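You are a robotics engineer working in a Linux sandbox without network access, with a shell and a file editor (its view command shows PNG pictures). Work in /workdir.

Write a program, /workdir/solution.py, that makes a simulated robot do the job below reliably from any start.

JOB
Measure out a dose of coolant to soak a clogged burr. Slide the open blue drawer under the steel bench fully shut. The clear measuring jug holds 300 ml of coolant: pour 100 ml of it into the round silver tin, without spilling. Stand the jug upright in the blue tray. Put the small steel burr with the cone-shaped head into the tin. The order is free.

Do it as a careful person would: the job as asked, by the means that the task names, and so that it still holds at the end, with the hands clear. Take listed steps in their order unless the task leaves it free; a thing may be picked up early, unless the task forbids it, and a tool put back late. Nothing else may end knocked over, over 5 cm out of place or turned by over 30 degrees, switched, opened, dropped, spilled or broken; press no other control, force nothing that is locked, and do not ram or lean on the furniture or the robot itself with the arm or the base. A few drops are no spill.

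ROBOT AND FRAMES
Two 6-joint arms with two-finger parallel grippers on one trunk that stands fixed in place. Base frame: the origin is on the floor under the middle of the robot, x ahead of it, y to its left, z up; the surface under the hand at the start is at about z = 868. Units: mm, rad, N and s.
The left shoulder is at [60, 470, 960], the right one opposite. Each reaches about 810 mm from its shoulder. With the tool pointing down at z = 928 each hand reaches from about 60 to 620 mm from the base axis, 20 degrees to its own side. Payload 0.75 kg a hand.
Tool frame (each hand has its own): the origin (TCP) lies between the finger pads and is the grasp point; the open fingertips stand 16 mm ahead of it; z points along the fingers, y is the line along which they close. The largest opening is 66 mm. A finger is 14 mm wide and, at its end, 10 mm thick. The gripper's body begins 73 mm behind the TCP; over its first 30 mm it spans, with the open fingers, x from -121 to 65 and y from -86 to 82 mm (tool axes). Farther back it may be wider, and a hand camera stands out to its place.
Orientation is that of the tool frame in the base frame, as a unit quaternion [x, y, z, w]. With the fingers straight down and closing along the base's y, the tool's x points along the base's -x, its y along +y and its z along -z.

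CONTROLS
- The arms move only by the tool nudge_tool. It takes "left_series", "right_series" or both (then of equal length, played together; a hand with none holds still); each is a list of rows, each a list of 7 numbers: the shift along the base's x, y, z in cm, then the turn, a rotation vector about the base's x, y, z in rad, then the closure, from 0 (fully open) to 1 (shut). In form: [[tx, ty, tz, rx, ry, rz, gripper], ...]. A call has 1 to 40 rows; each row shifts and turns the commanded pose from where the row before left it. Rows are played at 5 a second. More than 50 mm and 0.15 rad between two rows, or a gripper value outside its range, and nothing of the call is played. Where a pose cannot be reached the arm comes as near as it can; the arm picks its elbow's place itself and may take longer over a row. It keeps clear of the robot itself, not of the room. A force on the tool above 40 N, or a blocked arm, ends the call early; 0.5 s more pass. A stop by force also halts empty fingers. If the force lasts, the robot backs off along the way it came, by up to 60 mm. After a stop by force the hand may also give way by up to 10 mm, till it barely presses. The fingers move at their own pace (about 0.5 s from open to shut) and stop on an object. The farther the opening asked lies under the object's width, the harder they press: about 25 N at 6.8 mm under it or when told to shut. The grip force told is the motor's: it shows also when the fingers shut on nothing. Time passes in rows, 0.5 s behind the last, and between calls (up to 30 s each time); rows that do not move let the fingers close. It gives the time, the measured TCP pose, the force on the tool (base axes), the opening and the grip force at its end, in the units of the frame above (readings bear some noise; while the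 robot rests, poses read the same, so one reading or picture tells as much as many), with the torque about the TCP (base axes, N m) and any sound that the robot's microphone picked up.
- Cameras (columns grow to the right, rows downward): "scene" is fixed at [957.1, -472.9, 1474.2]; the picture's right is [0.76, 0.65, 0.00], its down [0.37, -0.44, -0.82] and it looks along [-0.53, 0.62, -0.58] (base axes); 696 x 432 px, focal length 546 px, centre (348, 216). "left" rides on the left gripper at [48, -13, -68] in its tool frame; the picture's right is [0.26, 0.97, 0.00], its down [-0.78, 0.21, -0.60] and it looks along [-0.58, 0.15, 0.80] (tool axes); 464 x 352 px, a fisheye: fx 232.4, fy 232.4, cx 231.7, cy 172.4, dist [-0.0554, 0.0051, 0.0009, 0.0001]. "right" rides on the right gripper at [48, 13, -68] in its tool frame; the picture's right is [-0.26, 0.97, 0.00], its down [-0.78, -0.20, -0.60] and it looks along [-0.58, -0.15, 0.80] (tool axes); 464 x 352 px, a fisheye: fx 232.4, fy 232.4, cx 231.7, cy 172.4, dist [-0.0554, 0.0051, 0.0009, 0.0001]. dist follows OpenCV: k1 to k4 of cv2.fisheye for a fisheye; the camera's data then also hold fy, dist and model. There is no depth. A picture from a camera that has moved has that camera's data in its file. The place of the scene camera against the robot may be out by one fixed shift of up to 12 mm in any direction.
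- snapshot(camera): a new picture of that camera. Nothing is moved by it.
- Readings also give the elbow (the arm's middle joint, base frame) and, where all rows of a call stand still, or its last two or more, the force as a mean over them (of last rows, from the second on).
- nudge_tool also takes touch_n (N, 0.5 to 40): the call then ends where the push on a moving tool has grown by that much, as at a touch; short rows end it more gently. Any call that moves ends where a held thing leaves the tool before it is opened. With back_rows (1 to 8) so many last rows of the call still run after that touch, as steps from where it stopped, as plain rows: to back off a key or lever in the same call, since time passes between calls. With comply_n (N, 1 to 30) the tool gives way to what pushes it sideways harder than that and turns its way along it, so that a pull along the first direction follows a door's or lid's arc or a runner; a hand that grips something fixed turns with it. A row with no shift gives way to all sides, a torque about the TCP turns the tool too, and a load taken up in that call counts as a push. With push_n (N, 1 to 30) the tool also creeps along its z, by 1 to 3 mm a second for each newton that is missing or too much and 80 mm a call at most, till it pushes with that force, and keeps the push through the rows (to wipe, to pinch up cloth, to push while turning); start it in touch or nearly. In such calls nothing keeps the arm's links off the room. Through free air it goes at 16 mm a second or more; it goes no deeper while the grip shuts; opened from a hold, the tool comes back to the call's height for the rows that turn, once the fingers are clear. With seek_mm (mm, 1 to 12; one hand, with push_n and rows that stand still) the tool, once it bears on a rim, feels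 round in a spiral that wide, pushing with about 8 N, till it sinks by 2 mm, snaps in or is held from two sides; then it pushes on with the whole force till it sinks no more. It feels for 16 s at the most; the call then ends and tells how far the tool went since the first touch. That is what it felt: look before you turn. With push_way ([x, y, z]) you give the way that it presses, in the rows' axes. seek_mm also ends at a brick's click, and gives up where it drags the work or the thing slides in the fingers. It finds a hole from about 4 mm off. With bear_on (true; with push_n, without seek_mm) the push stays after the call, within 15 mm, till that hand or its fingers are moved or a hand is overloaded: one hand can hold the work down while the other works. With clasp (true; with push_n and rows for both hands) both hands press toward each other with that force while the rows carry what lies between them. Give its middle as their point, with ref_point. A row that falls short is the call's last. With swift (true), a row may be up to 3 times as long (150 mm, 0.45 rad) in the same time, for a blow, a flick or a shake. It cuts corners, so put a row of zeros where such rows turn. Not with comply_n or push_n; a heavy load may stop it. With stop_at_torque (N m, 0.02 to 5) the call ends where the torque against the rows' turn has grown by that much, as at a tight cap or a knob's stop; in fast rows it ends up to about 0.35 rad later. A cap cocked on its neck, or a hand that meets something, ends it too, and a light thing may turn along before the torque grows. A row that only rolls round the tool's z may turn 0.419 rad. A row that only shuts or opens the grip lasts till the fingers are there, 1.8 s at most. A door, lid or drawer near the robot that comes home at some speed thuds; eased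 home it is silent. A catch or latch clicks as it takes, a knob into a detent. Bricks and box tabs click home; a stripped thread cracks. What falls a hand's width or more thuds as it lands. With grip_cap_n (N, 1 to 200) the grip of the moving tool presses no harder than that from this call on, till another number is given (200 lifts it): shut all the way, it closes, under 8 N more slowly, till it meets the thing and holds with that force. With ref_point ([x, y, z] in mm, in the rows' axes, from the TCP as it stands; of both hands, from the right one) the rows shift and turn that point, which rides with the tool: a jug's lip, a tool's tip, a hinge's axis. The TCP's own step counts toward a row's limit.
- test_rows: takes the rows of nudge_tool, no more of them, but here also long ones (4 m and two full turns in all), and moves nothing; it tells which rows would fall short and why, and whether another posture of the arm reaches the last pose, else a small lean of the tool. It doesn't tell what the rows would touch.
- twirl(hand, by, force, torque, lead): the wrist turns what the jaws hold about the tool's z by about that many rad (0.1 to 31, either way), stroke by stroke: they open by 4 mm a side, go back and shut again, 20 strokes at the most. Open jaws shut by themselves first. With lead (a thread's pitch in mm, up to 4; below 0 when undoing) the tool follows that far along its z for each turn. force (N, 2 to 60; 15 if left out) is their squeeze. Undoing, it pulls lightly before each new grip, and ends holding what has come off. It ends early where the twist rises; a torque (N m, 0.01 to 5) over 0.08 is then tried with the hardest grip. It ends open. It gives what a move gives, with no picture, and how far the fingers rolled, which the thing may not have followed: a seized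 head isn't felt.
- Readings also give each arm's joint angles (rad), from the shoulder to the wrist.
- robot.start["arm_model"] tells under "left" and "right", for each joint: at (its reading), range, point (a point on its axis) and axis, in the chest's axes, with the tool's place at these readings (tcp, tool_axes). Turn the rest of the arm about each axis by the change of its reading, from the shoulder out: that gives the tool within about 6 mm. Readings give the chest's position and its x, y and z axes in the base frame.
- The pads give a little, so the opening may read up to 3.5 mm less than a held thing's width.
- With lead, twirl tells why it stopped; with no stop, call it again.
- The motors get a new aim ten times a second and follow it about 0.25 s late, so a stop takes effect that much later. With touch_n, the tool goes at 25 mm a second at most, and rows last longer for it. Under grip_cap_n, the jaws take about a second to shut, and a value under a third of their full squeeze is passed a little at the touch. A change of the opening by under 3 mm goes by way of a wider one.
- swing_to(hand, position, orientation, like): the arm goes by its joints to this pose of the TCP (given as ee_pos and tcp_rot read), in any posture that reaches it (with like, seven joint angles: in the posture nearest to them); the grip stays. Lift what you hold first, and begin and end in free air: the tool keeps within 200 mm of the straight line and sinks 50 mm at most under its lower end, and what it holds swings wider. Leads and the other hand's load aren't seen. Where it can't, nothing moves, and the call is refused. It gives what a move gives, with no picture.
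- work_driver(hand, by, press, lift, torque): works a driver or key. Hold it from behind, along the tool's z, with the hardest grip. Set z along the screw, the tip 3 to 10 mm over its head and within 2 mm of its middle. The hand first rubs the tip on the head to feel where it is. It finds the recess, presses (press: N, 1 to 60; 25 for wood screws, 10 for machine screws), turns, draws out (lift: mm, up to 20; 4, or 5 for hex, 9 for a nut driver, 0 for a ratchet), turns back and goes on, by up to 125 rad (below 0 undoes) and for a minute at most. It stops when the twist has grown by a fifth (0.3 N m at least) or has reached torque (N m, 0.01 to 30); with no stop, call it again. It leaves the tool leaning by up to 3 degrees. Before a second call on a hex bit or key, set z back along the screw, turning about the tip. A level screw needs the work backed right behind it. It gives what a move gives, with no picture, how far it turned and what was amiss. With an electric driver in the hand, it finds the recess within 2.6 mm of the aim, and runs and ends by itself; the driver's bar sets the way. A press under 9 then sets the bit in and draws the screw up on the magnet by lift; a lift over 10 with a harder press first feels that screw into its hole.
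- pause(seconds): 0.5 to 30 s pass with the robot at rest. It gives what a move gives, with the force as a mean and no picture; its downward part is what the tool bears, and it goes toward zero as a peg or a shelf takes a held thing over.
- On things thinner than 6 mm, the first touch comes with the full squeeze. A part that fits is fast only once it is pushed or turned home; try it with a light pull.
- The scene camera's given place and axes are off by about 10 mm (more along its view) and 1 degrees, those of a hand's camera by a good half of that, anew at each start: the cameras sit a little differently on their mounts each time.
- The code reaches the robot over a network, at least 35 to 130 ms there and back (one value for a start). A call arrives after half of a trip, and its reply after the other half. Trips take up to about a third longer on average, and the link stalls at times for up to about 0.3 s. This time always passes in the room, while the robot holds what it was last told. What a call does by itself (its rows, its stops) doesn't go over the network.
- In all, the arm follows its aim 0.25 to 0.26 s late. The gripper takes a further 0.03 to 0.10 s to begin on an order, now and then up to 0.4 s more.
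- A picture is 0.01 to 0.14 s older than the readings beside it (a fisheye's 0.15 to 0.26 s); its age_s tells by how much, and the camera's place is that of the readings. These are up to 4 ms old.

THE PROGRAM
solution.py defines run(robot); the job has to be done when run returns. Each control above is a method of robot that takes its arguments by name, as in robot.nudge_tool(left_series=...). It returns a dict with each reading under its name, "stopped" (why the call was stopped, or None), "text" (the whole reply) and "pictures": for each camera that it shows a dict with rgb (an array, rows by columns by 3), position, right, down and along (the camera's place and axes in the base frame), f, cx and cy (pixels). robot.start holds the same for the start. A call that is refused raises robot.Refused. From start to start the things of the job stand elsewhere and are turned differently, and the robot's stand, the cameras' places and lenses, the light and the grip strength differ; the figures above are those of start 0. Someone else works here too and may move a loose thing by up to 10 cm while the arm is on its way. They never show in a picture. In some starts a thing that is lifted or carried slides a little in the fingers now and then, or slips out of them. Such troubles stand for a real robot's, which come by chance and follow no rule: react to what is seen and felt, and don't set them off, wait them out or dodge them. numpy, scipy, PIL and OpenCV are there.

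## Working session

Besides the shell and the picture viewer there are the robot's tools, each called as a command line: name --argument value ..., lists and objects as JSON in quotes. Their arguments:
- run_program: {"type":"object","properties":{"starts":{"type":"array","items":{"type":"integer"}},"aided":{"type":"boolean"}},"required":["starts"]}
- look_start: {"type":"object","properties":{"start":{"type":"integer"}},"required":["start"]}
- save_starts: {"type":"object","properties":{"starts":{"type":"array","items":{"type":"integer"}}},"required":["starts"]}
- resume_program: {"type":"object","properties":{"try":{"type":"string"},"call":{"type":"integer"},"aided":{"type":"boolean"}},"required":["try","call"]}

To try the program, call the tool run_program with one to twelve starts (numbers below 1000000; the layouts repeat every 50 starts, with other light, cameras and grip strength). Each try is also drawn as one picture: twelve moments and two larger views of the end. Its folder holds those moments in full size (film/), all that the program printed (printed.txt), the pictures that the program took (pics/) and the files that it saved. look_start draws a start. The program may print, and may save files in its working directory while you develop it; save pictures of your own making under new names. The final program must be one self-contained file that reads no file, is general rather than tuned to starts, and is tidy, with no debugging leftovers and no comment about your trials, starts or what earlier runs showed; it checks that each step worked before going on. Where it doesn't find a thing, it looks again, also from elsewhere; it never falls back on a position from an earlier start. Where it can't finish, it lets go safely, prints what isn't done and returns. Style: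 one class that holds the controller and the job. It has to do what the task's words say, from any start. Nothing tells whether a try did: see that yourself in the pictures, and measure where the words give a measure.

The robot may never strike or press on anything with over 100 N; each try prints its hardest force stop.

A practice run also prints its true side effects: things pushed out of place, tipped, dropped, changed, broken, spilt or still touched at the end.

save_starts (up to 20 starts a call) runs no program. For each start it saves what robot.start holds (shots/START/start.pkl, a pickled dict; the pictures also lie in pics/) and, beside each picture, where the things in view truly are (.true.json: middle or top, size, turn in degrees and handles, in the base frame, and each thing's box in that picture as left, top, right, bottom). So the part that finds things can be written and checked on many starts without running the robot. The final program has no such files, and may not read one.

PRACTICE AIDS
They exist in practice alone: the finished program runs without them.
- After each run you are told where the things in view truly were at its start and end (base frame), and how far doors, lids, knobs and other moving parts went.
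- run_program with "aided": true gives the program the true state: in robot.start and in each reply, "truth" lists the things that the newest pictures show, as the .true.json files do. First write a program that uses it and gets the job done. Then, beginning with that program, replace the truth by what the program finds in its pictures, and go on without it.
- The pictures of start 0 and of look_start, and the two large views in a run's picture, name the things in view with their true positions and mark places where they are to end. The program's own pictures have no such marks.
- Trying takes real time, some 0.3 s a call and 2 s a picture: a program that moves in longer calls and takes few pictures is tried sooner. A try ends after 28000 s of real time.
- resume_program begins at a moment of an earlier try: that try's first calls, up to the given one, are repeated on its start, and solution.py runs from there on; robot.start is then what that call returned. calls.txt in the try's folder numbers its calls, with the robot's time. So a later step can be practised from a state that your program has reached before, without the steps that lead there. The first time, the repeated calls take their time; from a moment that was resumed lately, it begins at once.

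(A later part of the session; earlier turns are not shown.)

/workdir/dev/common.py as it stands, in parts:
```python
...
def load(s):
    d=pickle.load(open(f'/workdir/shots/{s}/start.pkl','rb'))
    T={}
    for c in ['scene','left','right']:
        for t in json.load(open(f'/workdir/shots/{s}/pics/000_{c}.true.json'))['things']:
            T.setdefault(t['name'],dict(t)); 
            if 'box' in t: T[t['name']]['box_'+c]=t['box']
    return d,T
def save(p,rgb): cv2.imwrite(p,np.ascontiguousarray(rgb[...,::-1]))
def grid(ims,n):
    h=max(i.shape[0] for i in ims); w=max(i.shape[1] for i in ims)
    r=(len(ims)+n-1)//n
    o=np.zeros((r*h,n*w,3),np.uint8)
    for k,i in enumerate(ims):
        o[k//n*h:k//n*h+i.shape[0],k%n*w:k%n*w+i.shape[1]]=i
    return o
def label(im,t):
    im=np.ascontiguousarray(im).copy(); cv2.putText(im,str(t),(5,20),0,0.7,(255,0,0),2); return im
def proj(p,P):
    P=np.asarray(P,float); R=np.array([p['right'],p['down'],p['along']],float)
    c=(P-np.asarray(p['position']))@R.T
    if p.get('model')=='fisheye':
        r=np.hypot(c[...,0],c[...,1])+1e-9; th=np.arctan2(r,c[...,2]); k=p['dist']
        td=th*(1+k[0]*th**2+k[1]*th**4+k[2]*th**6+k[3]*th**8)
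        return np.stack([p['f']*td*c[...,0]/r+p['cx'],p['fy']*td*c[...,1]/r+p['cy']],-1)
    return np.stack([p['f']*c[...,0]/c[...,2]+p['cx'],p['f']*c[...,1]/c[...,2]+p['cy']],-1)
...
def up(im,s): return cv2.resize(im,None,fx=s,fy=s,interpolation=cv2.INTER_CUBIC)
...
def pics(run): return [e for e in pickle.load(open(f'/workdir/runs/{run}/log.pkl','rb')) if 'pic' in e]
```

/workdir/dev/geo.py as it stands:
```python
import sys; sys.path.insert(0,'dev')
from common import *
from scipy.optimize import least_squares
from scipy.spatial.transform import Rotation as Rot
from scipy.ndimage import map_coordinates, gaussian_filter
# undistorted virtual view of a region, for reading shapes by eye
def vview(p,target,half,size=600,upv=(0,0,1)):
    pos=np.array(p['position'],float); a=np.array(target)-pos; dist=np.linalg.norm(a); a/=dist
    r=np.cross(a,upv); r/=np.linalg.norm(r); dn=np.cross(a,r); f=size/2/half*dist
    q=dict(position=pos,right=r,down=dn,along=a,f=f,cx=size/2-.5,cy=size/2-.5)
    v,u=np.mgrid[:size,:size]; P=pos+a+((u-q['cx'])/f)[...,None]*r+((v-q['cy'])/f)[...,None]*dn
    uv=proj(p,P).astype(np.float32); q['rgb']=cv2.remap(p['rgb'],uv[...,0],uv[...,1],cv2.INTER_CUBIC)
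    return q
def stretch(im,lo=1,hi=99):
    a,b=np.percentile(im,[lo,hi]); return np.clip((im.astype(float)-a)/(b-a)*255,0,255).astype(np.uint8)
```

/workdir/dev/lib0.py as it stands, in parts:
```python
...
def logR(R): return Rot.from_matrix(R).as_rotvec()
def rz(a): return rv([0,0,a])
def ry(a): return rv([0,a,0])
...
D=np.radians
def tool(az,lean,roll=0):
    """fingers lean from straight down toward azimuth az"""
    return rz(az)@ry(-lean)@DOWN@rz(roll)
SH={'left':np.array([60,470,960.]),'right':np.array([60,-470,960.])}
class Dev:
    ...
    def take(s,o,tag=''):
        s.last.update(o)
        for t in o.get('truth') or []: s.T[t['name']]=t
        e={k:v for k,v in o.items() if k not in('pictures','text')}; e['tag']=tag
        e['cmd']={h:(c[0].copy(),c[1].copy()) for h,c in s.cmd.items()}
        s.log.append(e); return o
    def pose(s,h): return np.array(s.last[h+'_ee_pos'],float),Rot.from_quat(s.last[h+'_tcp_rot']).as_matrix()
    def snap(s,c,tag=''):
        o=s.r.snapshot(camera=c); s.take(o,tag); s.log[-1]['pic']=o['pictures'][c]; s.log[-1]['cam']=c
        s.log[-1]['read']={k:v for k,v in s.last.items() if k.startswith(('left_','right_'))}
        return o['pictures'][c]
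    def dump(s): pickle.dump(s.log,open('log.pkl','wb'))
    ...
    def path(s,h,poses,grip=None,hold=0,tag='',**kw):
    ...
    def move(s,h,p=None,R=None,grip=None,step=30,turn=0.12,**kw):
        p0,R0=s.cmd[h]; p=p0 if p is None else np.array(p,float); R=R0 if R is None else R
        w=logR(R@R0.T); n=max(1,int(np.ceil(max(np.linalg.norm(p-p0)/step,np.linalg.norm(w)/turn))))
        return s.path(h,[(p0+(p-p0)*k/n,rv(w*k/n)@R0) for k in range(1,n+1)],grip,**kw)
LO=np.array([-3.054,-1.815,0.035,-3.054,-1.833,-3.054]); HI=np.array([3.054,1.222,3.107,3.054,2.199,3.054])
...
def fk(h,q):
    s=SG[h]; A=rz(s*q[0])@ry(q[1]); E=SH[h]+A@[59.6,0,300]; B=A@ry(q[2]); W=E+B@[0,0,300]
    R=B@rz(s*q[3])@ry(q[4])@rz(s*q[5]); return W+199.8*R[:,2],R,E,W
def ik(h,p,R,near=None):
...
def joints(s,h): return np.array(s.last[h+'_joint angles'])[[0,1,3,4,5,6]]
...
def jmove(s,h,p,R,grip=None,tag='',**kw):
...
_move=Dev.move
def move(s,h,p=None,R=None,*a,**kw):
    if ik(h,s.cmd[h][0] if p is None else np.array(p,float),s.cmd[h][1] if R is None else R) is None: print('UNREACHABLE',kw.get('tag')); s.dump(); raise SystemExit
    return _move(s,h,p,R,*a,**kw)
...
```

View /workdir/runs/006_start7/film.png

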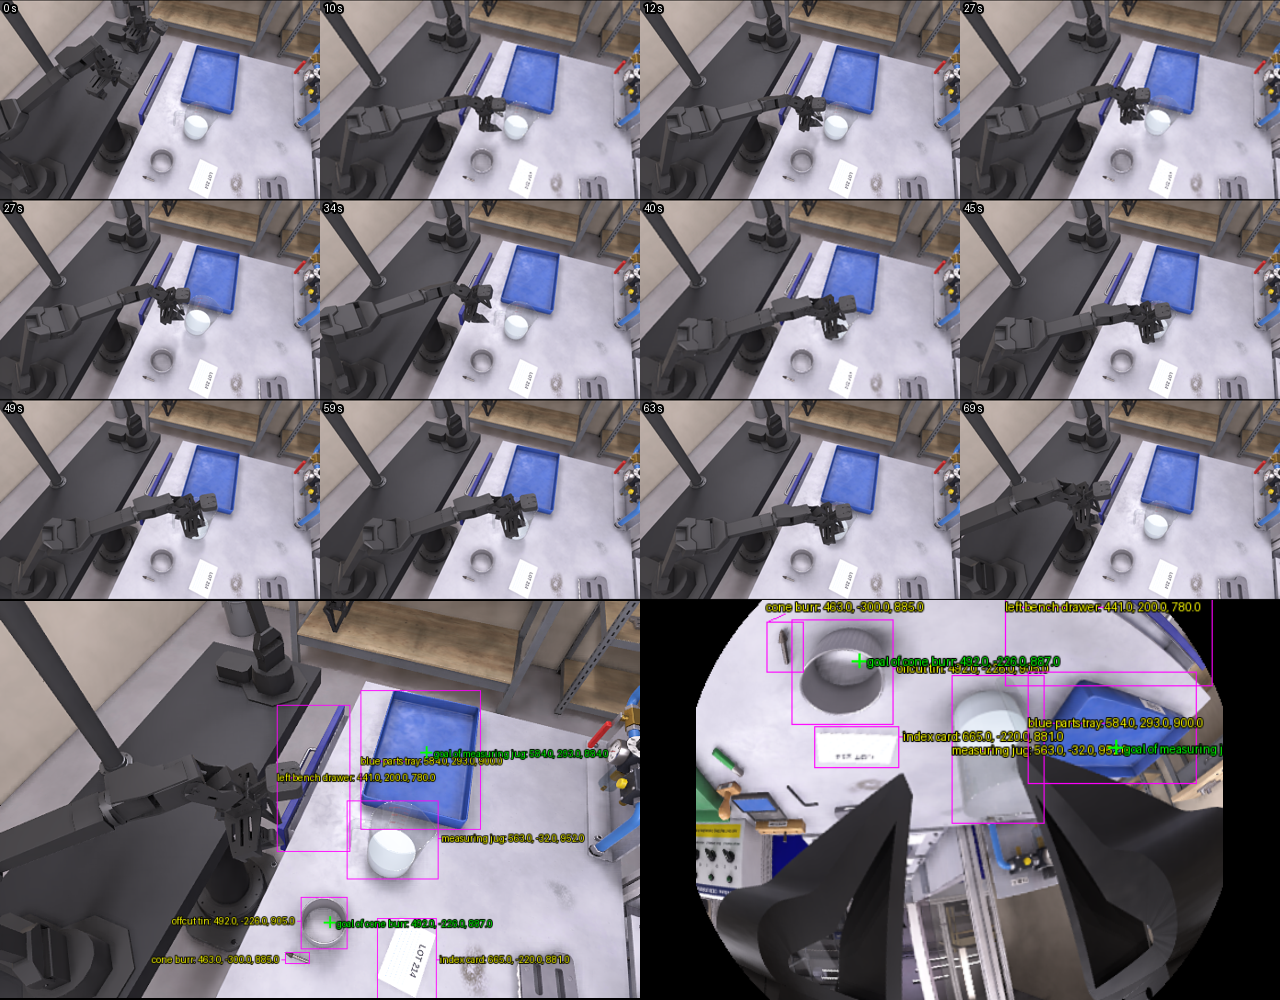

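```bash
cd /workdir; cat >> dev/lib0.py <<'E'
Z=np.array([0,0,1.])
Dev.quiet=False
def report(s,h,tag=''):
    if s.quiet and not s.last['stopped']: return
    if not tag: return
    p,R=s.pose(h); pc,Rc=s.cmd[h]
    print(f"{tag:8s} p={p.round()} e={(p-pc).round()} r={np.degrees(logR(R@Rc.T))} w={s.last[h+'_grip_width']} gf={s.last[h+'_gripper_force']} q={np.degrees(s.joints(h)).round(0)} {s.last['stopped'] or ''}")
Dev.report=report
def exact(d,h,p,R,n=2,tag='',**kw):
    d.move(h,p,R,**kw); qt=ik(h,*d.cmd[h],near=d.joints(h)); qc=qt.copy()
    for k in range(n):
        qc+=qt-d.joints(h); _move(d,h,*fk(h,qc)[:2])
    if tag: print(f'{tag:8s} off',d.pose(h)[0]-p,np.degrees(logR(d.pose(h)[1]@R.T)),np.degrees(d.joints(h)).round(0))
Dev.exact=exact
def frame(d):
    j=d.T['measuring jug']; y=D(j['yaw']); u=np.array([np.cos(y),np.sin(y),0]); c=np.array(j['centre'])-13*u; c[2]=880
    return c,u,y
Dev.frame=frame
def jug(s,cam='scene',tag=''):
    s.snap(cam); j=s.T['measuring jug']; print('     JUG',tag,j['centre'],'yaw',j['yaw'],'tilt',j['tilt'],j['foot_top_z'][0],'w',s.last['right_grip_width'],s.last['right_gripper_force']); return j
Dev.jug=jug
def swing(s,h,p,R,like=None,tag='swing'):
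    q=ik(h,np.array(p,float),R,near=like)
    if q is None: print('UNREACHABLE',tag); s.dump(); raise SystemExit
    o=s.r.swing_to(hand=h,position=[float(x) for x in p],orientation=Rot.from_matrix(R).as_quat().tolist(),like=[float(x) for x in np.insert(q,2,0)])
    s.cmd[h]=(np.array(p,float),R); s.take(o,tag); s.report(h,tag)
Dev.swing=swing
E
cat > dev/e4.py <<'E'
def run(robot):
    d=Dev(robot); h='right'
    d.move('left',[330,60,1130],tool(D(-90),0)); d.snap('left')
    d.swing(h,[330,-90,1150],tool(D(90),D(60))); d.snap(h)
    d.move('left',None,tool(0,0)); d.snap(h)
    d.move('left',grip=1,hold=3); d.snap(h);
    d.move('left',None,tool(D(-90),0)); d.snap(h); d.snap('left')
    d.move('left',[300,400,1150],grip=0)
    d.swing(h,[380,-170,1120],tool(D(30),D(30)))
    for name,phi,rad,z,lean,daz in [('deep45',0,68,66,45,180),('deep70',0,73,80,70,180),('rim45',100,55,122,45,100),('rim45deep',100,54,112,45,105)]:
        c,u,y=d.frame(); a=y+D(phi); R=tool(a+D(daz),D(lean)); g=c+np.array([np.cos(a),np.sin(a),0])*rad+Z*z
        back=-80*R[:,2] if phi==0 else Z*55
        print(name)
        d.jmove(h,g+back,R,grip=0,grip_cap_n=200); d.exact(h,g+back,R,1)
        d.exact(h,g,R,step=10,tag='in')
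        d.move(h,grip=1,hold=5,tag='shut'); d.jug()
        p0=d.cmd[h][0].copy()
        d.move(h,p0+Z*55,step=6,hold=2,tag='lift'); t0=d.jug()['tilt']
        for cap in [16,13,11,9,7,5]:
            d.move(h,hold=10,grip_cap_n=cap)
            if d.jug(tag=cap)['tilt']>t0+3: break
        d.move(h,p0,step=6,grip_cap_n=200)
        d.move(h,grip=0,hold=4)
        d.move(h,g+back+Z*20,step=15); d.jug()
        d.jmove(h,[380,-170,1120],tool(D(30),D(30)))
    d.dump()
E
cat dev/lib0.py dev/e4.py > solution.py
```

```text
(no output)
```

run_program --starts '[7]' --aided true

```text
start 7: the program ran to its end; ended at 0 s after 0 calls; force stops 0; side effects: none; picture: runs/007_start7/film.png
truly, at the start (base frame, mm): left bench drawer middle [441.0, 200.0, 780.0], slid to 60.0 (shut 0.0, open 360.0); measuring jug middle [564.0, -36.0, 952.0], turned -167.0 degrees; offcut tin middle [492.0, -226.0, 905.0], turned -5.0 degrees; raw tray top [584.0, 293.0, 884.0], turned -86.0 degrees; cone burr middle [463.0, -300.0, 885.0], turned -90.0 degrees; hex key middle [390.0, 70.0, 751.0], turned -90.0 degrees; blue parts tray middle [584.0, 293.0, 900.0], turned -86.0 degrees
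truly, at the end (base frame, mm): left bench drawer middle [441.0, 200.0, 780.0], slid to 60.0 (shut 0.0, open 360.0); measuring jug middle [564.0, -36.0, 952.0], turned -167.0 degrees; offcut tin middle [492.0, -226.0, 905.0], turned -5.0 degrees; raw tray top [584.0, 293.0, 884.0], turned -86.0 degrees; cone burr middle [463.0, -300.0, 885.0], turned -90.0 degrees; hex key middle [390.0, 70.0, 751.0], turned -90.0 degrees; blue parts tray middle [584.0, 293.0, 900.0], turned -86.0 degrees
truly, parts that move: left bench drawer slides from 0 (shut) to 360 (open) mm: 60 at the start, 60 to 60 on the way, 60 at the end
UNREACHABLE None
```

```bash
cd /workdir; sed -i 's/\[330,60,1130\]/[300,100,1100]/; s/\[330,-90,1150\],tool(D(90),D(60))/[300,-70,1090],tool(D(90),D(50))/' dev/e4.py; cat dev/lib0.py dev/e4.py > solution.py
```

```text
(no output)
```

run_program --starts '[7]' --aided true

```text
start 7: the program ran to its end; ended at 164 s after 115 calls; force stops 0; side effects: none; picture: runs/008_start7/film.png
truly, at the start (base frame, mm): left bench drawer middle [441.0, 200.0, 780.0], slid to 60.0 (shut 0.0, open 360.0); measuring jug middle [564.0, -36.0, 952.0], turned -167.0 degrees; offcut tin middle [492.0, -226.0, 905.0], turned -5.0 degrees; raw tray top [584.0, 293.0, 884.0], turned -86.0 degrees; cone burr middle [463.0, -300.0, 885.0], turned -90.0 degrees; hex key middle [390.0, 70.0, 751.0], turned -90.0 degrees; blue parts tray middle [584.0, 293.0, 900.0], turned -86.0 degrees
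truly, at the end (base frame, mm): left bench drawer middle [441.0, 200.0, 780.0], slid to 60.0 (shut 0.0, open 360.0); measuring jug middle [550.0, -58.0, 952.0], turned -137.0 degrees; offcut tin middle [492.0, -226.0, 905.0], turned -5.0 degrees; raw tray top [584.0, 293.0, 884.0], turned -86.0 degrees; cone burr middle [463.0, -300.0, 885.0], turned -90.0 degrees; index card middle [665.0, -220.0, 881.0], turned -96.0 degrees; blue parts tray middle [584.0, 293.0, 900.0], turned -86.0 degrees
truly, parts that move: left bench drawer slides from 0 (shut) to 360 (open) mm: 60 at the start, 60 to 60 on the way, 60 at the end
115.]
shut     p=[508. -49. 960.] e=[-2. -2. -9.] r=[-0.8  0.4 -0.1] w=22.5 gf=20.0 q=[ 55.  32.  90. -96.  40. 116.] 
     JUG  [566.0, -39.0, 952.0] yaw -166.0 tilt 0 880.0 w 22.5 20.0
lift     p=[508. -48. 981.] e=[ -1.  -1. -43.] r=[-3.1  2.5 -0.2] w=21.5 gf=20.1 q=[ 55.  30.  87. -86.  40. 103.] 
     JUG  [565.0, -43.0, 962.0] yaw -169.0 tilt 9 875.0 w 21.5 20.1
     JUG 16 [565.0, -43.0, 962.0] yaw -170.0 tilt 10 874.0 w 21.9 19.7
     JUG 13 [565.0, -43.0, 963.0] yaw -170.0 tilt 11 874.0 w 22.0 12.5
     JUG 11 [564.0, -43.0, 964.0] yaw -170.0 tilt 12 874.0 w 22.0 11.9
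     JUG 9 [564.0, -43.0, 964.0] yaw -170.0 tilt 12 873.0 w 22.0 7.8
     JUG 7 [564.0, -43.0, 965.0] yaw -170.0 tilt 13 873.0 w 22.0 8.3
     JUG  [566.0, -42.0, 952.0] yaw -169.0 tilt 0 880.0 w 66.1 0.1
rim45
in       off [-0.3  1.2  0.1] [ 0.4 -0.1 -0.1] [36. 34. 61. -6. 39.  9.]
shut     p=[ 597.  -90. 1004.] e=[-2.  3.  2.] r=[ 1.   0.  -0.4] w=14.6 gf=19.8 q=[36. 34. 61. -6. 40.  8.] 
     JUG  [565.0, -49.0, 954.0] yaw -151.0 tilt 2 877.0 w 14.6 19.8
lift     p=[ 597.  -94. 1038.] e=[ -2.  -1. -20.] r=[-1.6  1.4  0.2] w=6.7 gf=20.1 q=[36. 35. 52. -5. 50.  5.] 
     JUG  [562.0, -64.0, 978.0] yaw -135.0 tilt 8 894.0 w 6.7 20.1
     JUG 16 [563.0, -65.0, 978.0] yaw -135.0 tilt 8 894.0 w 6.7 19.7
     JUG 13 [563.0, -65.0, 977.0] yaw -134.0 tilt 8 892.0 w 6.8 12.1
     JUG 11 [563.0, -65.0, 977.0] yaw -134.0 tilt 8 892.0 w 6.8 12.6
     JUG 9 [565.0, -71.0, 972.0] yaw -132.0 tilt 13 884.0 w 8.2 8.6
     JUG  [563.0, -47.0, 952.0] yaw -153.0 tilt 0 880.0 w 65.6 0.0
rim45deep
in       off [ 0.  -0.1  8.3] [ 0.4 -0.7  0.2] [ 31.  39.  54.  21.  45. -31.]
shut     p=[ 606.  -82. 1001.] e=[-1.  4. 25.] r=[ 2.4 -1.3 -0.8] w=23.5 gf=20.1 q=[ 31.  39.  54.  21.  45. -32.] 
     JUG  [566.0, -54.0, 954.0] yaw -143.0 tilt 2 878.0 w 23.5 20.1
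lift     p=[ 605.  -88. 1012.] e=[ -2.  -1. -19.] r=[-1.7  1.3  0.2] w=7.0 gf=19.9 q=[ 31.  41.  46.  17.  55. -29.] 
     JUG  [558.0, -72.0, 956.0] yaw -120.0 tilt 6 874.0 w 7.0 19.9
     JUG 16 [559.0, -72.0, 956.0] yaw -120.0 tilt 6 873.0 w 7.0 19.7
     JUG 13 [559.0, -72.0, 956.0] yaw -119.0 tilt 6 873.0 w 7.1 12.3
     JUG 11 [559.0, -72.0, 956.0] yaw -120.0 tilt 6 873.0 w 7.1 12.8
     JUG 9 [560.0, -73.0, 957.0] yaw -119.0 tilt 7 872.0 w 7.6 8.8
     JUG 7 [561.0, -73.0, 957.0] yaw -119.0 tilt 7 872.0 w 7.6 7.9
     JUG 5 [560.0, -73.0, 957.0] yaw -119.0 tilt 7 872.0 w 7.7 6.3
     JUG  [550.0, -58.0, 952.0] yaw -137.0 tilt 0 880.0 w 66.0 0.0
```

```bash
cd /workdir; head -16 runs/008_start7/printed.txt | cut -c1-150; python3 - <<'E'
import sys; sys.path.insert(0,'dev')
from geo import *
L=pics('008_start7'); ims=[label(up(e['pic']['rgb'],1.15),i) for i,e in enumerate(L[:6])]
g=grid(ims,3); g=(255*(g/255.)**0.6).astype(np.uint8)
save('dev/a.png',g)
E
```

```text
swing    p=[ 302.  -67. 1073.] e=[  2.   3. -17.] r=[-2.   1.5  0.4] w=66.1 gf=0.1 q=[ 46.  -0. 100.  43.  51. -63.] 
swing    p=[ 382. -168. 1100.] e=[  2.   2. -20.] r=[-1.9  1.9  0. ] w=66.1 gf=0.0 q=[47. -1. 88. -9. 67. 18.] 
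deep45
in       off [1.2 1.9 1.4] [ 0.2 -0.2  0. ] [ 51.  33.  74. -41.  42.  62.]
shut     p=[512. -48. 946.] e=[-2. -1. -8.] r=[-0.9  0.6  0.3] w=22.5 gf=20.3 q=[ 51.  34.  74. -41.  42.  61.] 
     JUG  [564.0, -37.0, 953.0] yaw -166.0 tilt 0 880.0 w 22.5 20.3
lift     p=[512. -49. 969.] e=[ -2.  -2. -41.] r=[-2.7  2.9 -0.3] w=21.9 gf=20.3 q=[ 51.  34.  68. -35.  49.  54.] 
     JUG  [564.0, -38.0, 971.0] yaw -167.0 tilt 4 892.0 w 21.9 20.3
     JUG 16 [565.0, -38.0, 973.0] yaw -167.0 tilt 3 894.0 w 21.9 20.1
     JUG 13 [564.0, -37.0, 973.0] yaw -167.0 tilt 4 894.0 w 21.9 12.3
     JUG 11 [564.0, -37.0, 975.0] yaw -167.0 tilt 4 896.0 w 21.9 12.3
     JUG 9 [565.0, -40.0, 973.0] yaw -169.0 tilt 5 892.0 w 21.6 7.1
     JUG 7 [565.0, -40.0, 974.0] yaw -169.0 tilt 5 893.0 w 21.7 7.4
     JUG 5 [565.0, -40.0, 964.0] yaw -169.0 tilt 12 873.0 w 22.2 5.3
     JUG  [565.0, -38.0, 952.0] yaw -168.0 tilt 0 880.0 w 66.2 0.0
deep70
```

View /workdir/dev/a.png

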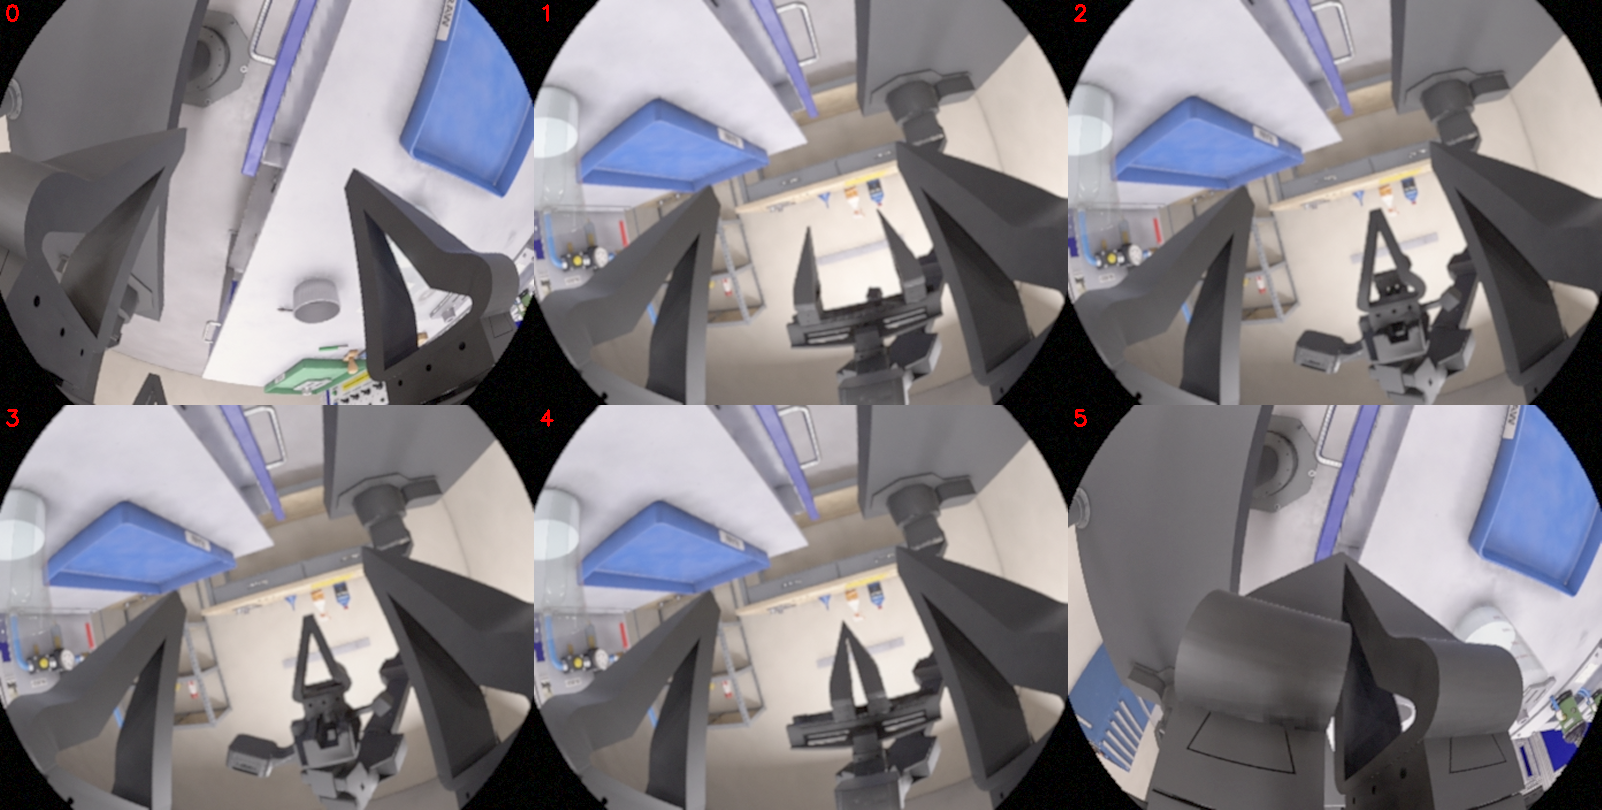

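```bash
cd /workdir; python3 - <<'E'
import sys; sys.path.insert(0,'dev')
from geo import *
L=pics('008_start7'); ims=[]
for i in [1,2,4]:
    e=L[i]; p=np.array(e['read']['left_ee_pos']); R=Rot.from_quat(e['read']['left_tcp_rot']).as_matrix()
    pic=e['pic']; n=R[:,1] if i==2 else R[:,0]
    a=R[:,0] if i==2 else R[:,1]
    v,u=np.mgrid[-190:40:1/2.4,-130:110:1/2.4]
    P=p+u[...,None]*a+v[...,None]*R[:,2]
    uv=proj(pic,P).astype(np.float32); im=cv2.remap(pic['rgb'],uv[...,0],uv[...,1],cv2.INTER_CUBIC)
    im=(255*(im/255.)**0.5).astype(np.uint8)
    for x in range(-120,110,20): cv2.line(im,(int((x+130)*2.4),0),(int((x+130)*2.4),8),(255,0,0),1); cv2.putText(im,str(x),(int((x+130)*2.4)-10,20),0,.35,(255,0,0))
    for z in range(-180,40,20): cv2.line(im,(0,int((z+190)*2.4)),(8,int((z+190)*2.4)),(255,0,0),1); cv2.putText(im,str(z),(10,int((z+190)*2.4)+4),0,.35,(255,0,0))
    print((np.array(pic['position'])-p)@R)
    ims.append(im)
save('dev/a.png',grid(ims,3))
E
```

```text
[-250.68134905   -8.33902207   18.74251721]
[  10.79858074 -249.62277744   12.19342599]
[-250.9974311   -10.36170306   18.5909841 ]
```

View /workdir/dev/a.png

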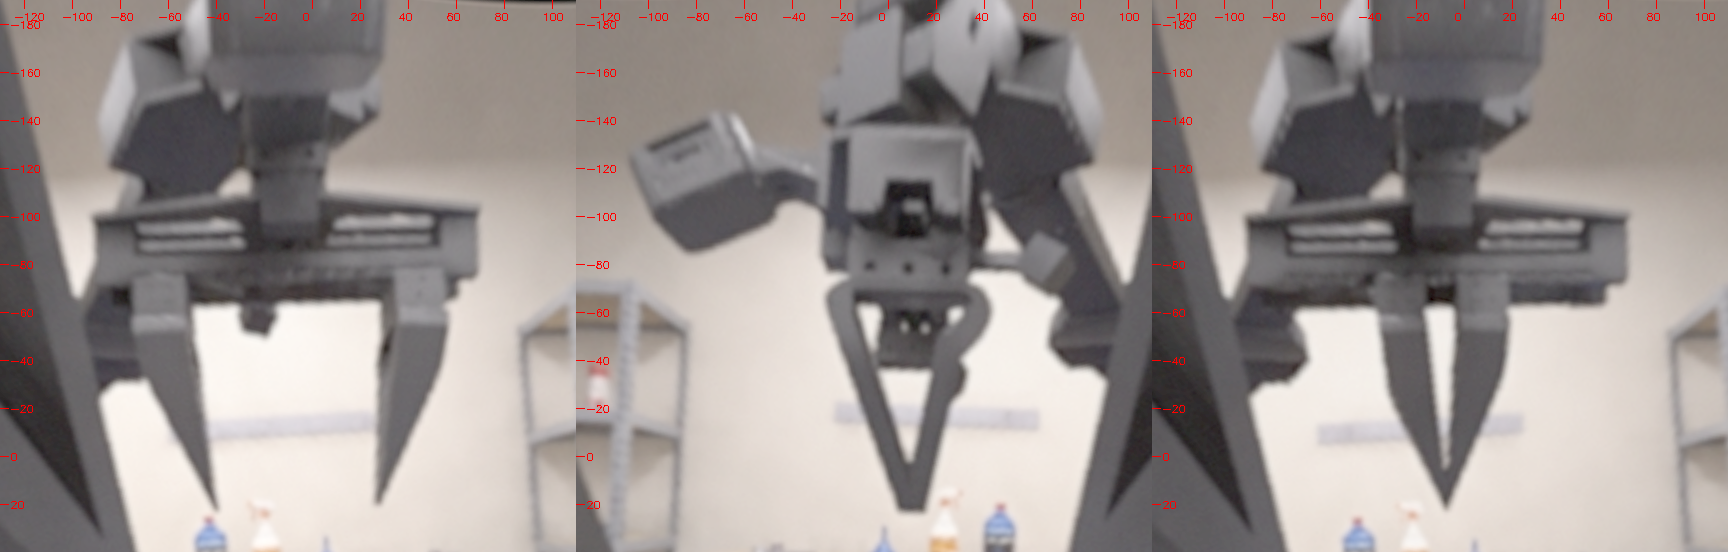

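```bash
cd /workdir
cat > dev/plan0.py <<'E'
LIP=np.array([-73,0,145.])
def jugR(yaw,tilt): return rz(yaw)@ry(-tilt)
def rim_grip(alpha,sigma,lean,z=122,ahead=21):
    az=alpha+sigma*np.pi/2
    return np.array([55*np.cos(alpha)+ahead*np.cos(az),55*np.sin(alpha)+ahead*np.sin(az),z]),tool(az,lean)
JUGPTS=np.array([[r*np.cos(a),r*np.sin(a),z] for r,z in((49,0),(60,145)) for a in np.arange(0,6.28,.3927)]+[LIP,[92,0,25]])
def pour_path(c0,yaw0,tin,yaw1,n=14):
    """jug poses (origin,R) from lifted to fully tilted"""
    out=[]; lip0=c0+jugR(yaw0,0)@LIP
    u=np.array([np.cos(yaw1),np.sin(yaw1),0]); mid=np.array([tin[0],tin[1],0])+u*25
    for t in np.linspace(0,1,n):
        R=jugR(yaw0+(yaw1-yaw0)*t,D(50)*t); lip=lip0+(mid-lip0)*t; o=lip-R@LIP
        o[2]+=950-(o+JUGPTS@R.T)[:,2].min(); out.append((o,R))
    z0=(out[-1][0]+out[-1][1]@LIP)[2]
    for th,back,z in [(58,15,1000),(65,5,978),(70,0,966),(75,0,962),(82,0,962)]:
        R=jugR(yaw1,D(th)); out.append((np.array([tin[0],tin[1],z])+u*back-R@LIP,R))
    return out
def track(h,poses,q=None):
    Q=[]
    for p,R in poses:
        qn=ik(h,p,R,near=q)
        if qn is None or (q is not None and np.abs(qn-q).max()>.7): return None
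        q=qn; Q.append(q)
    return np.array(Q)
def margin(Q): return min(np.degrees(np.minimum(Q-LO,HI-Q)[:,[1,3,4,5]].min()),np.degrees(np.abs(Q[:,4]).min())-8,np.degrees(Q[:,2].min())-22)
E
python3 - <<'E'
import sys; sys.path.insert(0,'dev')
from common import *
exec(open('dev/lib0.py').read()); exec(open('dev/plan0.py').read())
wrap=lambda a:(a+np.pi)%(2*np.pi)-np.pi
for s in range(40):
    d,T=load(s); j=T['measuring jug']; y=D(j['yaw']); c=np.array(j['centre'])-13*np.array([np.cos(y),np.sin(y),0]); c[2]=880; tin=T['offcut tin']['centre']
    res={}
    for sg in (1,-1):
      for b in (-70,-60,-48,45,60,75,90,110):   # handle behind if >0
        for lean in (30,38,46,54):
            if lean>40 and 35<b<88: continue
            pg,Rg=rim_grip(sg*D(b),sg,D(lean)); R=jugR(y,0)
            Q0=track('right',[(c+R@pg+Z*dz,R@Rg) for dz in (0,45)])
            if Q0 is None or margin(Q0)<0: continue
            best=None
            for dy in range(-160,161,20):
                P=pour_path(c,y,tin,y+D(dy),8)[1:]
                Q=track('right',[(o+Rj@pg,Rj@Rg) for o,Rj in P],Q0[-1])
                if Q is None: continue
                m=margin(Q)
                if m>0 and (best is None or m>best[0]): best=(round(m),dy)
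            res[(sg,b,lean)]=best
            break
    S=c-SH['right']
    print(s,int(np.hypot(*S[:2])),int(np.degrees(wrap(y-np.arctan2(S[1],S[0])))),' '.join(f"{'R' if k[0]>0 else 'L'}{k[1]}/{k[2]}:{v[0] if v else '-'}" for k,v in res.items()))
E
```

```text
0 704 135 R110/54:14
1 670 -35 R-70/46:20 R-60/46:20 R-48/46:20
2 544 16 R-70/30:23 R-60/30:15 R-48/38:- L-70/30:28 L-60/30:32 L-48/30:30
3 683 104 R110/54:21
4 653 121 R90/46:11 R110/38:13
5 634 155 R60/38:25 R75/30:- R90/30:- R110/38:20 L45/30:- L60/38:12 L75/38:15 L90/46:29
6 729 -44 
7 676 152 R90/46:13 R110/46:16
8 630 -57 R-70/30:21 R-60/30:21 R-48/30:20
9 721 -28 
10 723 -28 
11 643 -15 R-70/38:22 R-60/46:14 R-48/54:2
12 620 129 R75/30:- R90/30:- R110/30:7 L45/38:- L60/38:-
13 731 -34 
14 515 29 R-70/30:23 R-60/30:12 R-48/38:1 L-70/30:32 L-60/30:30 L-48/30:33
15 634 130 R75/38:28 R90/30:3 R110/30:10 L45/38:16
16 665 -21 R-70/46:18 R-60/46:17 R-48/54:6
17 603 67 L-70/30:33 L-60/30:33 L-48/30:34
18 663 111 R110/46:21
19 739 -127 
20 600 -141 R45/30:- R60/30:- R75/38:3 R90/46:26 L45/30:- L60/30:- L75/30:- L90/30:16 L110/30:21
21 636 127 R75/38:22 R90/38:16 R110/30:7 L45/38:9
22 651 108 R90/54:10 R110/38:10 L-48/46:15
23 556 115 R45/30:- R60/30:- R75/30:- R90/30:20 R110/30:33 L-70/30:18 L-60/30:26 L-48/30:32 L45/30:- L60/30:- L75/38:3 L90/54:24
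24 730 -120 
25 598 112 R75/30:- R90/30:13 R110/30:24 L-60/30:5 L-48/30:17 L45/38:7
26 633 57 L-70/30:16 L-60/30:16 L-48/30:14
27 522 -44 R-70/30:31 R-60/30:37 R-48/30:33 L-70/38:20 L-60/46:12 L110/30:20
28 606 142 R45/38:- R60/30:- R75/30:- R90/30:- R110/30:- L45/30:- L60/30:- L75/38:- L90/46:9
29 602 44 L-70/30:28 L-60/30:27 L-48/30:22
30 636 95 R110/38:3 L-70/54:17 L-60/38:6 L-48/38:17
31 595 -25 R-70/30:33 R-60/30:28 R-48/30:23 L-70/54:16
32 589 147 R45/30:- R60/30:- R75/30:- R90/30:- R110/30:5 L45/30:- L60/30:- L75/30:- L90/38:- L110/54:31
33 643 139 R75/38:- R90/38:10 R110/38:17 L45/38:4
34 531 -27 R-70/30:26 R-60/30:29 R-48/30:28 L-70/30:22 L-60/38:17 L-48/46:9
35 604 144 R45/30:16 R60/30:- R75/30:- R90/30:15 R110/30:18 L45/30:1 L60/30:- L75/38:12 L90/46:28
36 749 142 
37 675 126 R90/54:16 R110/46:21
38 584 -40 R-70/30:32 R-60/30:36 R-48/30:36
39 577 23 R-70/46:22 R-60/54:15 L-70/30:30 L-60/30:34 L-48/30:29
```

```bash
cd /workdir; cat > dev/e5.py <<'E'
def run(robot):
    d=Dev(robot); d.quiet=True; out=[]
    H=('left','right')
    def go(q,n,hold=0):
        rows={}
        for h in H:
            q0=d.q[h]; P=[fk(h,q0+(q-q0)*k/n)[:2] for k in range(1,n+1)]; p0,R0=d.cmd[h]; r=[]
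            for p,R in P: r.append([*map(float,(p-p0)/10),*map(float,logR(R@R0.T)),0.]); p0,R0=p,R
            rows[h+'_series']=r; d.cmd[h]=(p0,R0); d.q[h]=q.copy()
        d.take(robot.nudge_tool(**rows)); a=[np.degrees(d.joints(h)-q) for h in H]
        b=a
        if hold: d.take(robot.pause(seconds=hold)); b=[np.degrees(d.joints(h)-q) for h in H]
        return np.array(a),np.array(b)
    d.q={h:ik(h,*d.cmd[h]) for h in H}
    np.set_printoptions(precision=2,suppress=True,linewidth=200)
    for q in (D([25,-20,95,20,60,10]),D([15,25,50,-40,50,30])):
        go(q,25)
        for s in (1,-1):
            go(q-s*D([5,-5,5,8,8,8]),4); a,b=go(q,4,6); print('dir',s,'L',a[0],b[0]-a[0],'R',a[1],b[1]-a[1])
        for k in range(1,7):
            a,b=go(q+k*D([.5,-.5,.5,.5,.5,.5]),1); print(' step',k,'L',a[0],'R',a[1])
E
cat dev/lib0.py dev/e5.py > solution.py
```

```text
(no output)
```

run_program --starts '[7,12]' --aided true

```text
start 7: the program ran to its end; ended at 58 s after 26 calls; force stops 0; side effects: none; picture: runs/009_start7/film.png
truly, at the start (base frame, mm): left bench drawer middle [441.0, 200.0, 780.0], slid to 60.0 (shut 0.0, open 360.0); measuring jug middle [564.0, -36.0, 952.0], turned -167.0 degrees; offcut tin middle [492.0, -226.0, 905.0], turned -5.0 degrees; raw tray top [584.0, 293.0, 884.0], turned -86.0 degrees; cone burr middle [463.0, -300.0, 885.0], turned -90.0 degrees; hex key middle [390.0, 70.0, 751.0], turned -90.0 degrees; blue parts tray middle [584.0, 293.0, 900.0], turned -86.0 degrees
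truly, at the end (base frame, mm): left bench drawer middle [441.0, 200.0, 780.0], slid to 60.0 (shut 0.0, open 360.0); measuring jug middle [564.0, -36.0, 952.0], turned -167.0 degrees; offcut tin middle [492.0, -226.0, 905.0], turned -5.0 degrees; raw tray top [584.0, 293.0, 884.0], turned -86.0 degrees; cone burr middle [463.0, -300.0, 885.0], turned -90.0 degrees; blue parts tray middle [584.0, 293.0, 900.0], turned -86.0 degrees; rubber stamp middle [760.0, -525.0, 919.0], turned -80.0 degrees; hex key middle [820.0, -350.0, 883.0], turned 10.0 degrees; index card middle [665.0, -220.0, 881.0], turned -96.0 degrees; pressure knob middle [1013.0, 315.0, 1087.0], turned to 120.0 degrees (shut 0.0, open 160.0); ink pad middle [868.0, -485.0, 888.0], turned -90.0 degrees; main air valve middle [979.0, 435.0, 983.0], turned to 0.0 degrees (shut 0.0, open 90.0); bleed button middle [980.0, 225.0, 1040.0], slid to -0.0 (shut 0.0, open 4.0); near spindle switch middle [919.0, -615.0, 990.0], turned to 0.0 degrees (shut 0.0, open 80.0); cylinder burr middle [970.0, -447.0, 912.0], turned -90.0 degrees; raw casting middle [925.0, -200.0, 903.0], turned -82.0 degrees
truly, parts that move: left bench drawer slides from 0 (shut) to 360 (open) mm: 60 at the start, 60 to 60 on the way, 60 at the end; pressure knob turns from 0 (shut) to 160 (open) degrees: 120 at the start, 120 to 120 on the way, 120 at the end; main air valve turns from 0 (shut) to 90 (open) degrees: 0 at the start, 0 to 0 on the way, 0 at the end; near spindle switch turns from 0 (shut) to 80 (open) degrees: 0 at the start, 0 to 0 on the way, 0 at the end; bleed button slides from 0 (shut) to 4 (open) mm: -0 at the start, -0 to -0 on the way, -0 at the end
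dir 1 L [-0.82  0.98 -0.52  0.8   0.1  -0.72] [ 0.   -0.17  0.34  0.11  0.11  0.  ] R [-0.99  0.92 -0.29  1.2   0.28 -1.12] [ 0.   -0.23  0.17  0.    0.23  0.  ]
dir -1 L [-0.48 -0.28  0.11  1.43  1.02 -0.6 ] [ 0.    0.06 -0.4  -0.11 -0.11  0.  ] R [-0.71 -0.4   0.23  1.72  1.02 -1.12] [-0.11  0.17 -0.34 -0.23 -0.11  0.  ]
 step 1 L [-0.69  0.27 -0.79  0.93  0.52 -0.99] R [-0.92  0.27 -0.62  1.27  0.52 -0.87]
 step 2 L [-1.02  0.77 -0.77  1.17  0.42 -0.97] R [-0.79  0.77 -0.6   1.17  0.31 -0.97]
 step 3 L [-0.89  0.87 -0.59  0.9   0.32 -0.79] R [-0.89  0.99 -0.19  1.07 -0.02 -1.01]
 step 4 L [-0.7   0.8  -0.51  0.57  0.28 -0.48] R [-0.99  0.97 -0.28  1.09  0.22 -1.23]
 step 5 L [-1.2   0.9  -0.38  1.39  0.3  -1.21] R [-0.97  1.01 -0.21  1.22  0.01 -1.21]
 step 6 L [-1.01  0.88 -0.48  0.89  0.2  -1.03] R [-0.9   1.   -0.31  1.01  0.08 -1.03]
dir 1 L [-0.68  2.27 -0.9   1.78 -0.32 -2.33] [ 0.06 -0.17  0.29  0.    0.11  0.23] R [-0.68  2.5  -0.73  1.61 -0.78 -1.98] [ 0.06 -0.23  0.4   0.    0.06  0.29]
dir -1 L [-0.39 -0.02 -0.1   2.53  0.42 -2.33] [ 0.    0.11 -0.23 -0.4  -0.34  0.11] R [-0.62 -0.31  0.48  2.41 -0.1  -1.93] [-0.06  0.23 -0.46  0.   -0.11 -0.17]
 step 1 L [-0.6   0.6  -0.82  1.68 -0.02 -2.08] R [-0.77  0.42 -0.48  2.09 -0.6  -2.2 ]
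 step 2 L [-0.7   1.1  -0.58  1.82 -0.52 -2.12] R [-0.7   0.92 -0.58  1.87 -0.58 -2.12]
 step 3 L [-0.57  1.6  -0.62  1.37 -0.62 -1.82] R [-0.8   1.42 -0.22  1.72 -0.79 -1.82]
 step 4 L [-0.61  2.1  -0.49  1.22 -0.61 -1.52] R [-0.79  1.92 -0.09  1.27 -0.89 -1.58]
 step 5 L [-0.83  1.91  0.1   1.52 -0.99 -1.79] R [-0.83  1.79  0.38  1.8  -1.11 -1.67]
 step 6 L [-0.7   1.89  0.29  1.3  -0.98 -1.49] R [-0.58  2.12  0.11  1.19 -0.92 -1.2 ]

start 12: the program ran to its end; ended at 58 s after 26 calls; force stops 0; side effects: none; picture: runs/009_start12/film.png
truly, at the start (base frame, mm): left bench drawer middle [441.0, 200.0, 780.0], slid to 60.0 (shut 0.0, open 360.0); measuring jug middle [515.0, -61.0, 952.0], turned 171.0 degrees; offcut tin middle [541.0, -201.0, 905.0], turned 7.0 degrees; raw tray top [560.0, 219.0, 884.0], turned -12.0 degrees; cone burr middle [463.0, -300.0, 885.0], turned -90.0 degrees; blue parts tray middle [560.0, 219.0, 900.0], turned -12.0 degrees; hex key middle [390.0, 70.0, 751.0], turned -90.0 degrees
truly, at the end (base frame, mm): left bench drawer middle [441.0, 200.0, 780.0], slid to 60.0 (shut 0.0, open 360.0); measuring jug middle [515.0, -61.0, 952.0], turned 171.0 degrees; offcut tin middle [541.0, -201.0, 905.0], turned 7.0 degrees; raw tray top [560.0, 219.0, 884.0], turned -12.0 degrees; cone burr middle [463.0, -300.0, 885.0], turned -90.0 degrees; plug gauge middle [670.0, -475.0, 887.0], turned -70.0 degrees; rubber stamp middle [760.0, -525.0, 919.0], turned -80.0 degrees; index card middle [665.0, -220.0, 881.0], turned -96.0 degrees; hex key middle [820.0, -350.0, 883.0], turned 10.0 degrees; blue parts tray middle [560.0, 219.0, 900.0], turned -12.0 degrees; pressure knob middle [1013.0, 315.0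, 1087.0], turned to 120.0 degrees (shut 0.0, open 160.0); bleed button middle [980.0, 225.0, 1040.0], slid to -0.0 (shut 0.0, open 4.0); main air valve middle [979.0, 435.0, 983.0], turned to 0.0 degrees (shut 0.0, open 90.0); ink pad middle [868.0, -485.0, 888.0], turned -90.0 degrees; near spindle switch middle [919.0, -615.0, 990.0], turned to 0.0 degrees (shut 0.0, open 80.0); cylinder burr middle [970.0, -447.0, 912.0], turned -90.0 degrees
truly, parts that move: left bench drawer slides from 0 (shut) to 360 (open) mm: 60 at the start, 60 to 60 on the way, 60 at the end; pressure knob turns from 0 (shut) to 160 (open) degrees: 120 at the start, 120 to 120 on the way, 120 at the end; main air valve turns from 0 (shut) to 90 (open) degrees: 0 at the start, 0 to 0 on the way, 0 at the end; bleed button slides from 0 (shut) to 4 (open) mm: -0 at the start, -0 to -0 on the way, -0 at the end; near spindle switch turns from 0 (shut) to 80 (open) degrees: 0 at the start, 0 to 0 on the way, 0 at the end; far spindle switch turns from 0 (shut) to 80 (open) degrees: 0 at the start, 0 to 0 on the way, 0 at the end
dir 1 L [-0.82  1.49 -0.92  0.91  0.28 -0.89] [ 0.   -0.17  0.23  0.    0.11  0.  ] R [-0.99  1.09 -0.52  1.03  0.28 -1.  ] [ 0.   -0.17  0.34  0.17  0.    0.  ]
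dir -1 L [-0.82 -0.63  0.4   1.77  0.91 -0.78] [-0.06  0.34 -0.4  -0.17 -0.23 -0.11] R [-0.82 -0.51  0.4   1.77  1.02 -1.  ] [ 0.    0.11 -0.29 -0.06 -0.23 -0.11]
 step 1 L [-0.98  0.22 -0.62  1.1   0.52 -1.1 ] R [-0.92  0.1  -0.39  1.22  0.29 -0.87]
 step 2 L [-0.79  0.72 -0.77  1.    0.31 -0.97] R [-0.79  0.6  -0.72  1.29  0.31 -0.92]
 step 3 L [-0.77  0.99 -0.59  0.9   0.38 -0.9 ] R [-0.89  1.1  -0.99  1.02  0.49 -0.79]
 step 4 L [-0.87  0.92 -0.4   0.98  0.11 -1.11] R [-1.1   0.92 -0.51  1.2   0.22 -1.  ]
 step 5 L [-0.8   1.19 -0.73  0.82  0.41 -0.81] R [-0.97  0.9  -0.38  0.99  0.12 -0.81]
 step 6 L [-0.78  1.23 -0.6   0.89  0.08 -0.8 ] R [-1.19  1.11 -0.71  1.18  0.48 -1.2 ]
dir 1 L [-0.5   2.22 -0.61  1.5  -0.32 -1.98] [ 0.   -0.34  0.52  0.29 -0.06  0.17] R [-0.91  1.99 -0.21  2.13 -1.01 -2.33] [ 0.11 -0.17  0.23  0.    0.23  0.  ]
dir -1 L [-0.39 -1.22  1.8   2.01 -0.73 -1.12] [-0.11  0.11 -0.17 -0.11 -0.17 -0.06] R [-0.39 -0.08  0.31  2.41 -0.1  -1.93] [-0.23  0.17 -0.52  0.   -0.11 -0.06]
 step 1 L [-0.72 -0.61  1.3   1.4  -1.4  -1.22] R [-0.6   0.6  -0.19  1.63 -0.6  -1.68]
 step 2 L [-0.59 -0.11  0.8   1.53 -0.58 -1.72] R [-0.47  0.98 -0.01  1.41 -0.81 -1.61]
 step 3 L [-0.51  0.39  0.3   1.2  -0.28 -1.71] R [-0.57  1.48  0.3   1.09 -1.08 -1.31]
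 step 4 L [-0.73  0.89  0.48  1.5  -0.78 -1.69] R [-0.61  1.92  0.02  1.5  -0.61 -1.69]
 step 5 L [-0.6   1.39  0.61  1.17 -1.22 -1.27] R [-0.6   1.91 -0.02  1.17 -0.99 -1.27]
 step 6 L [-0.58  1.89  0.23  1.3  -0.69 -1.49] R [-0.58  2.01 -0.    0.9  -0.92 -1.32]
```

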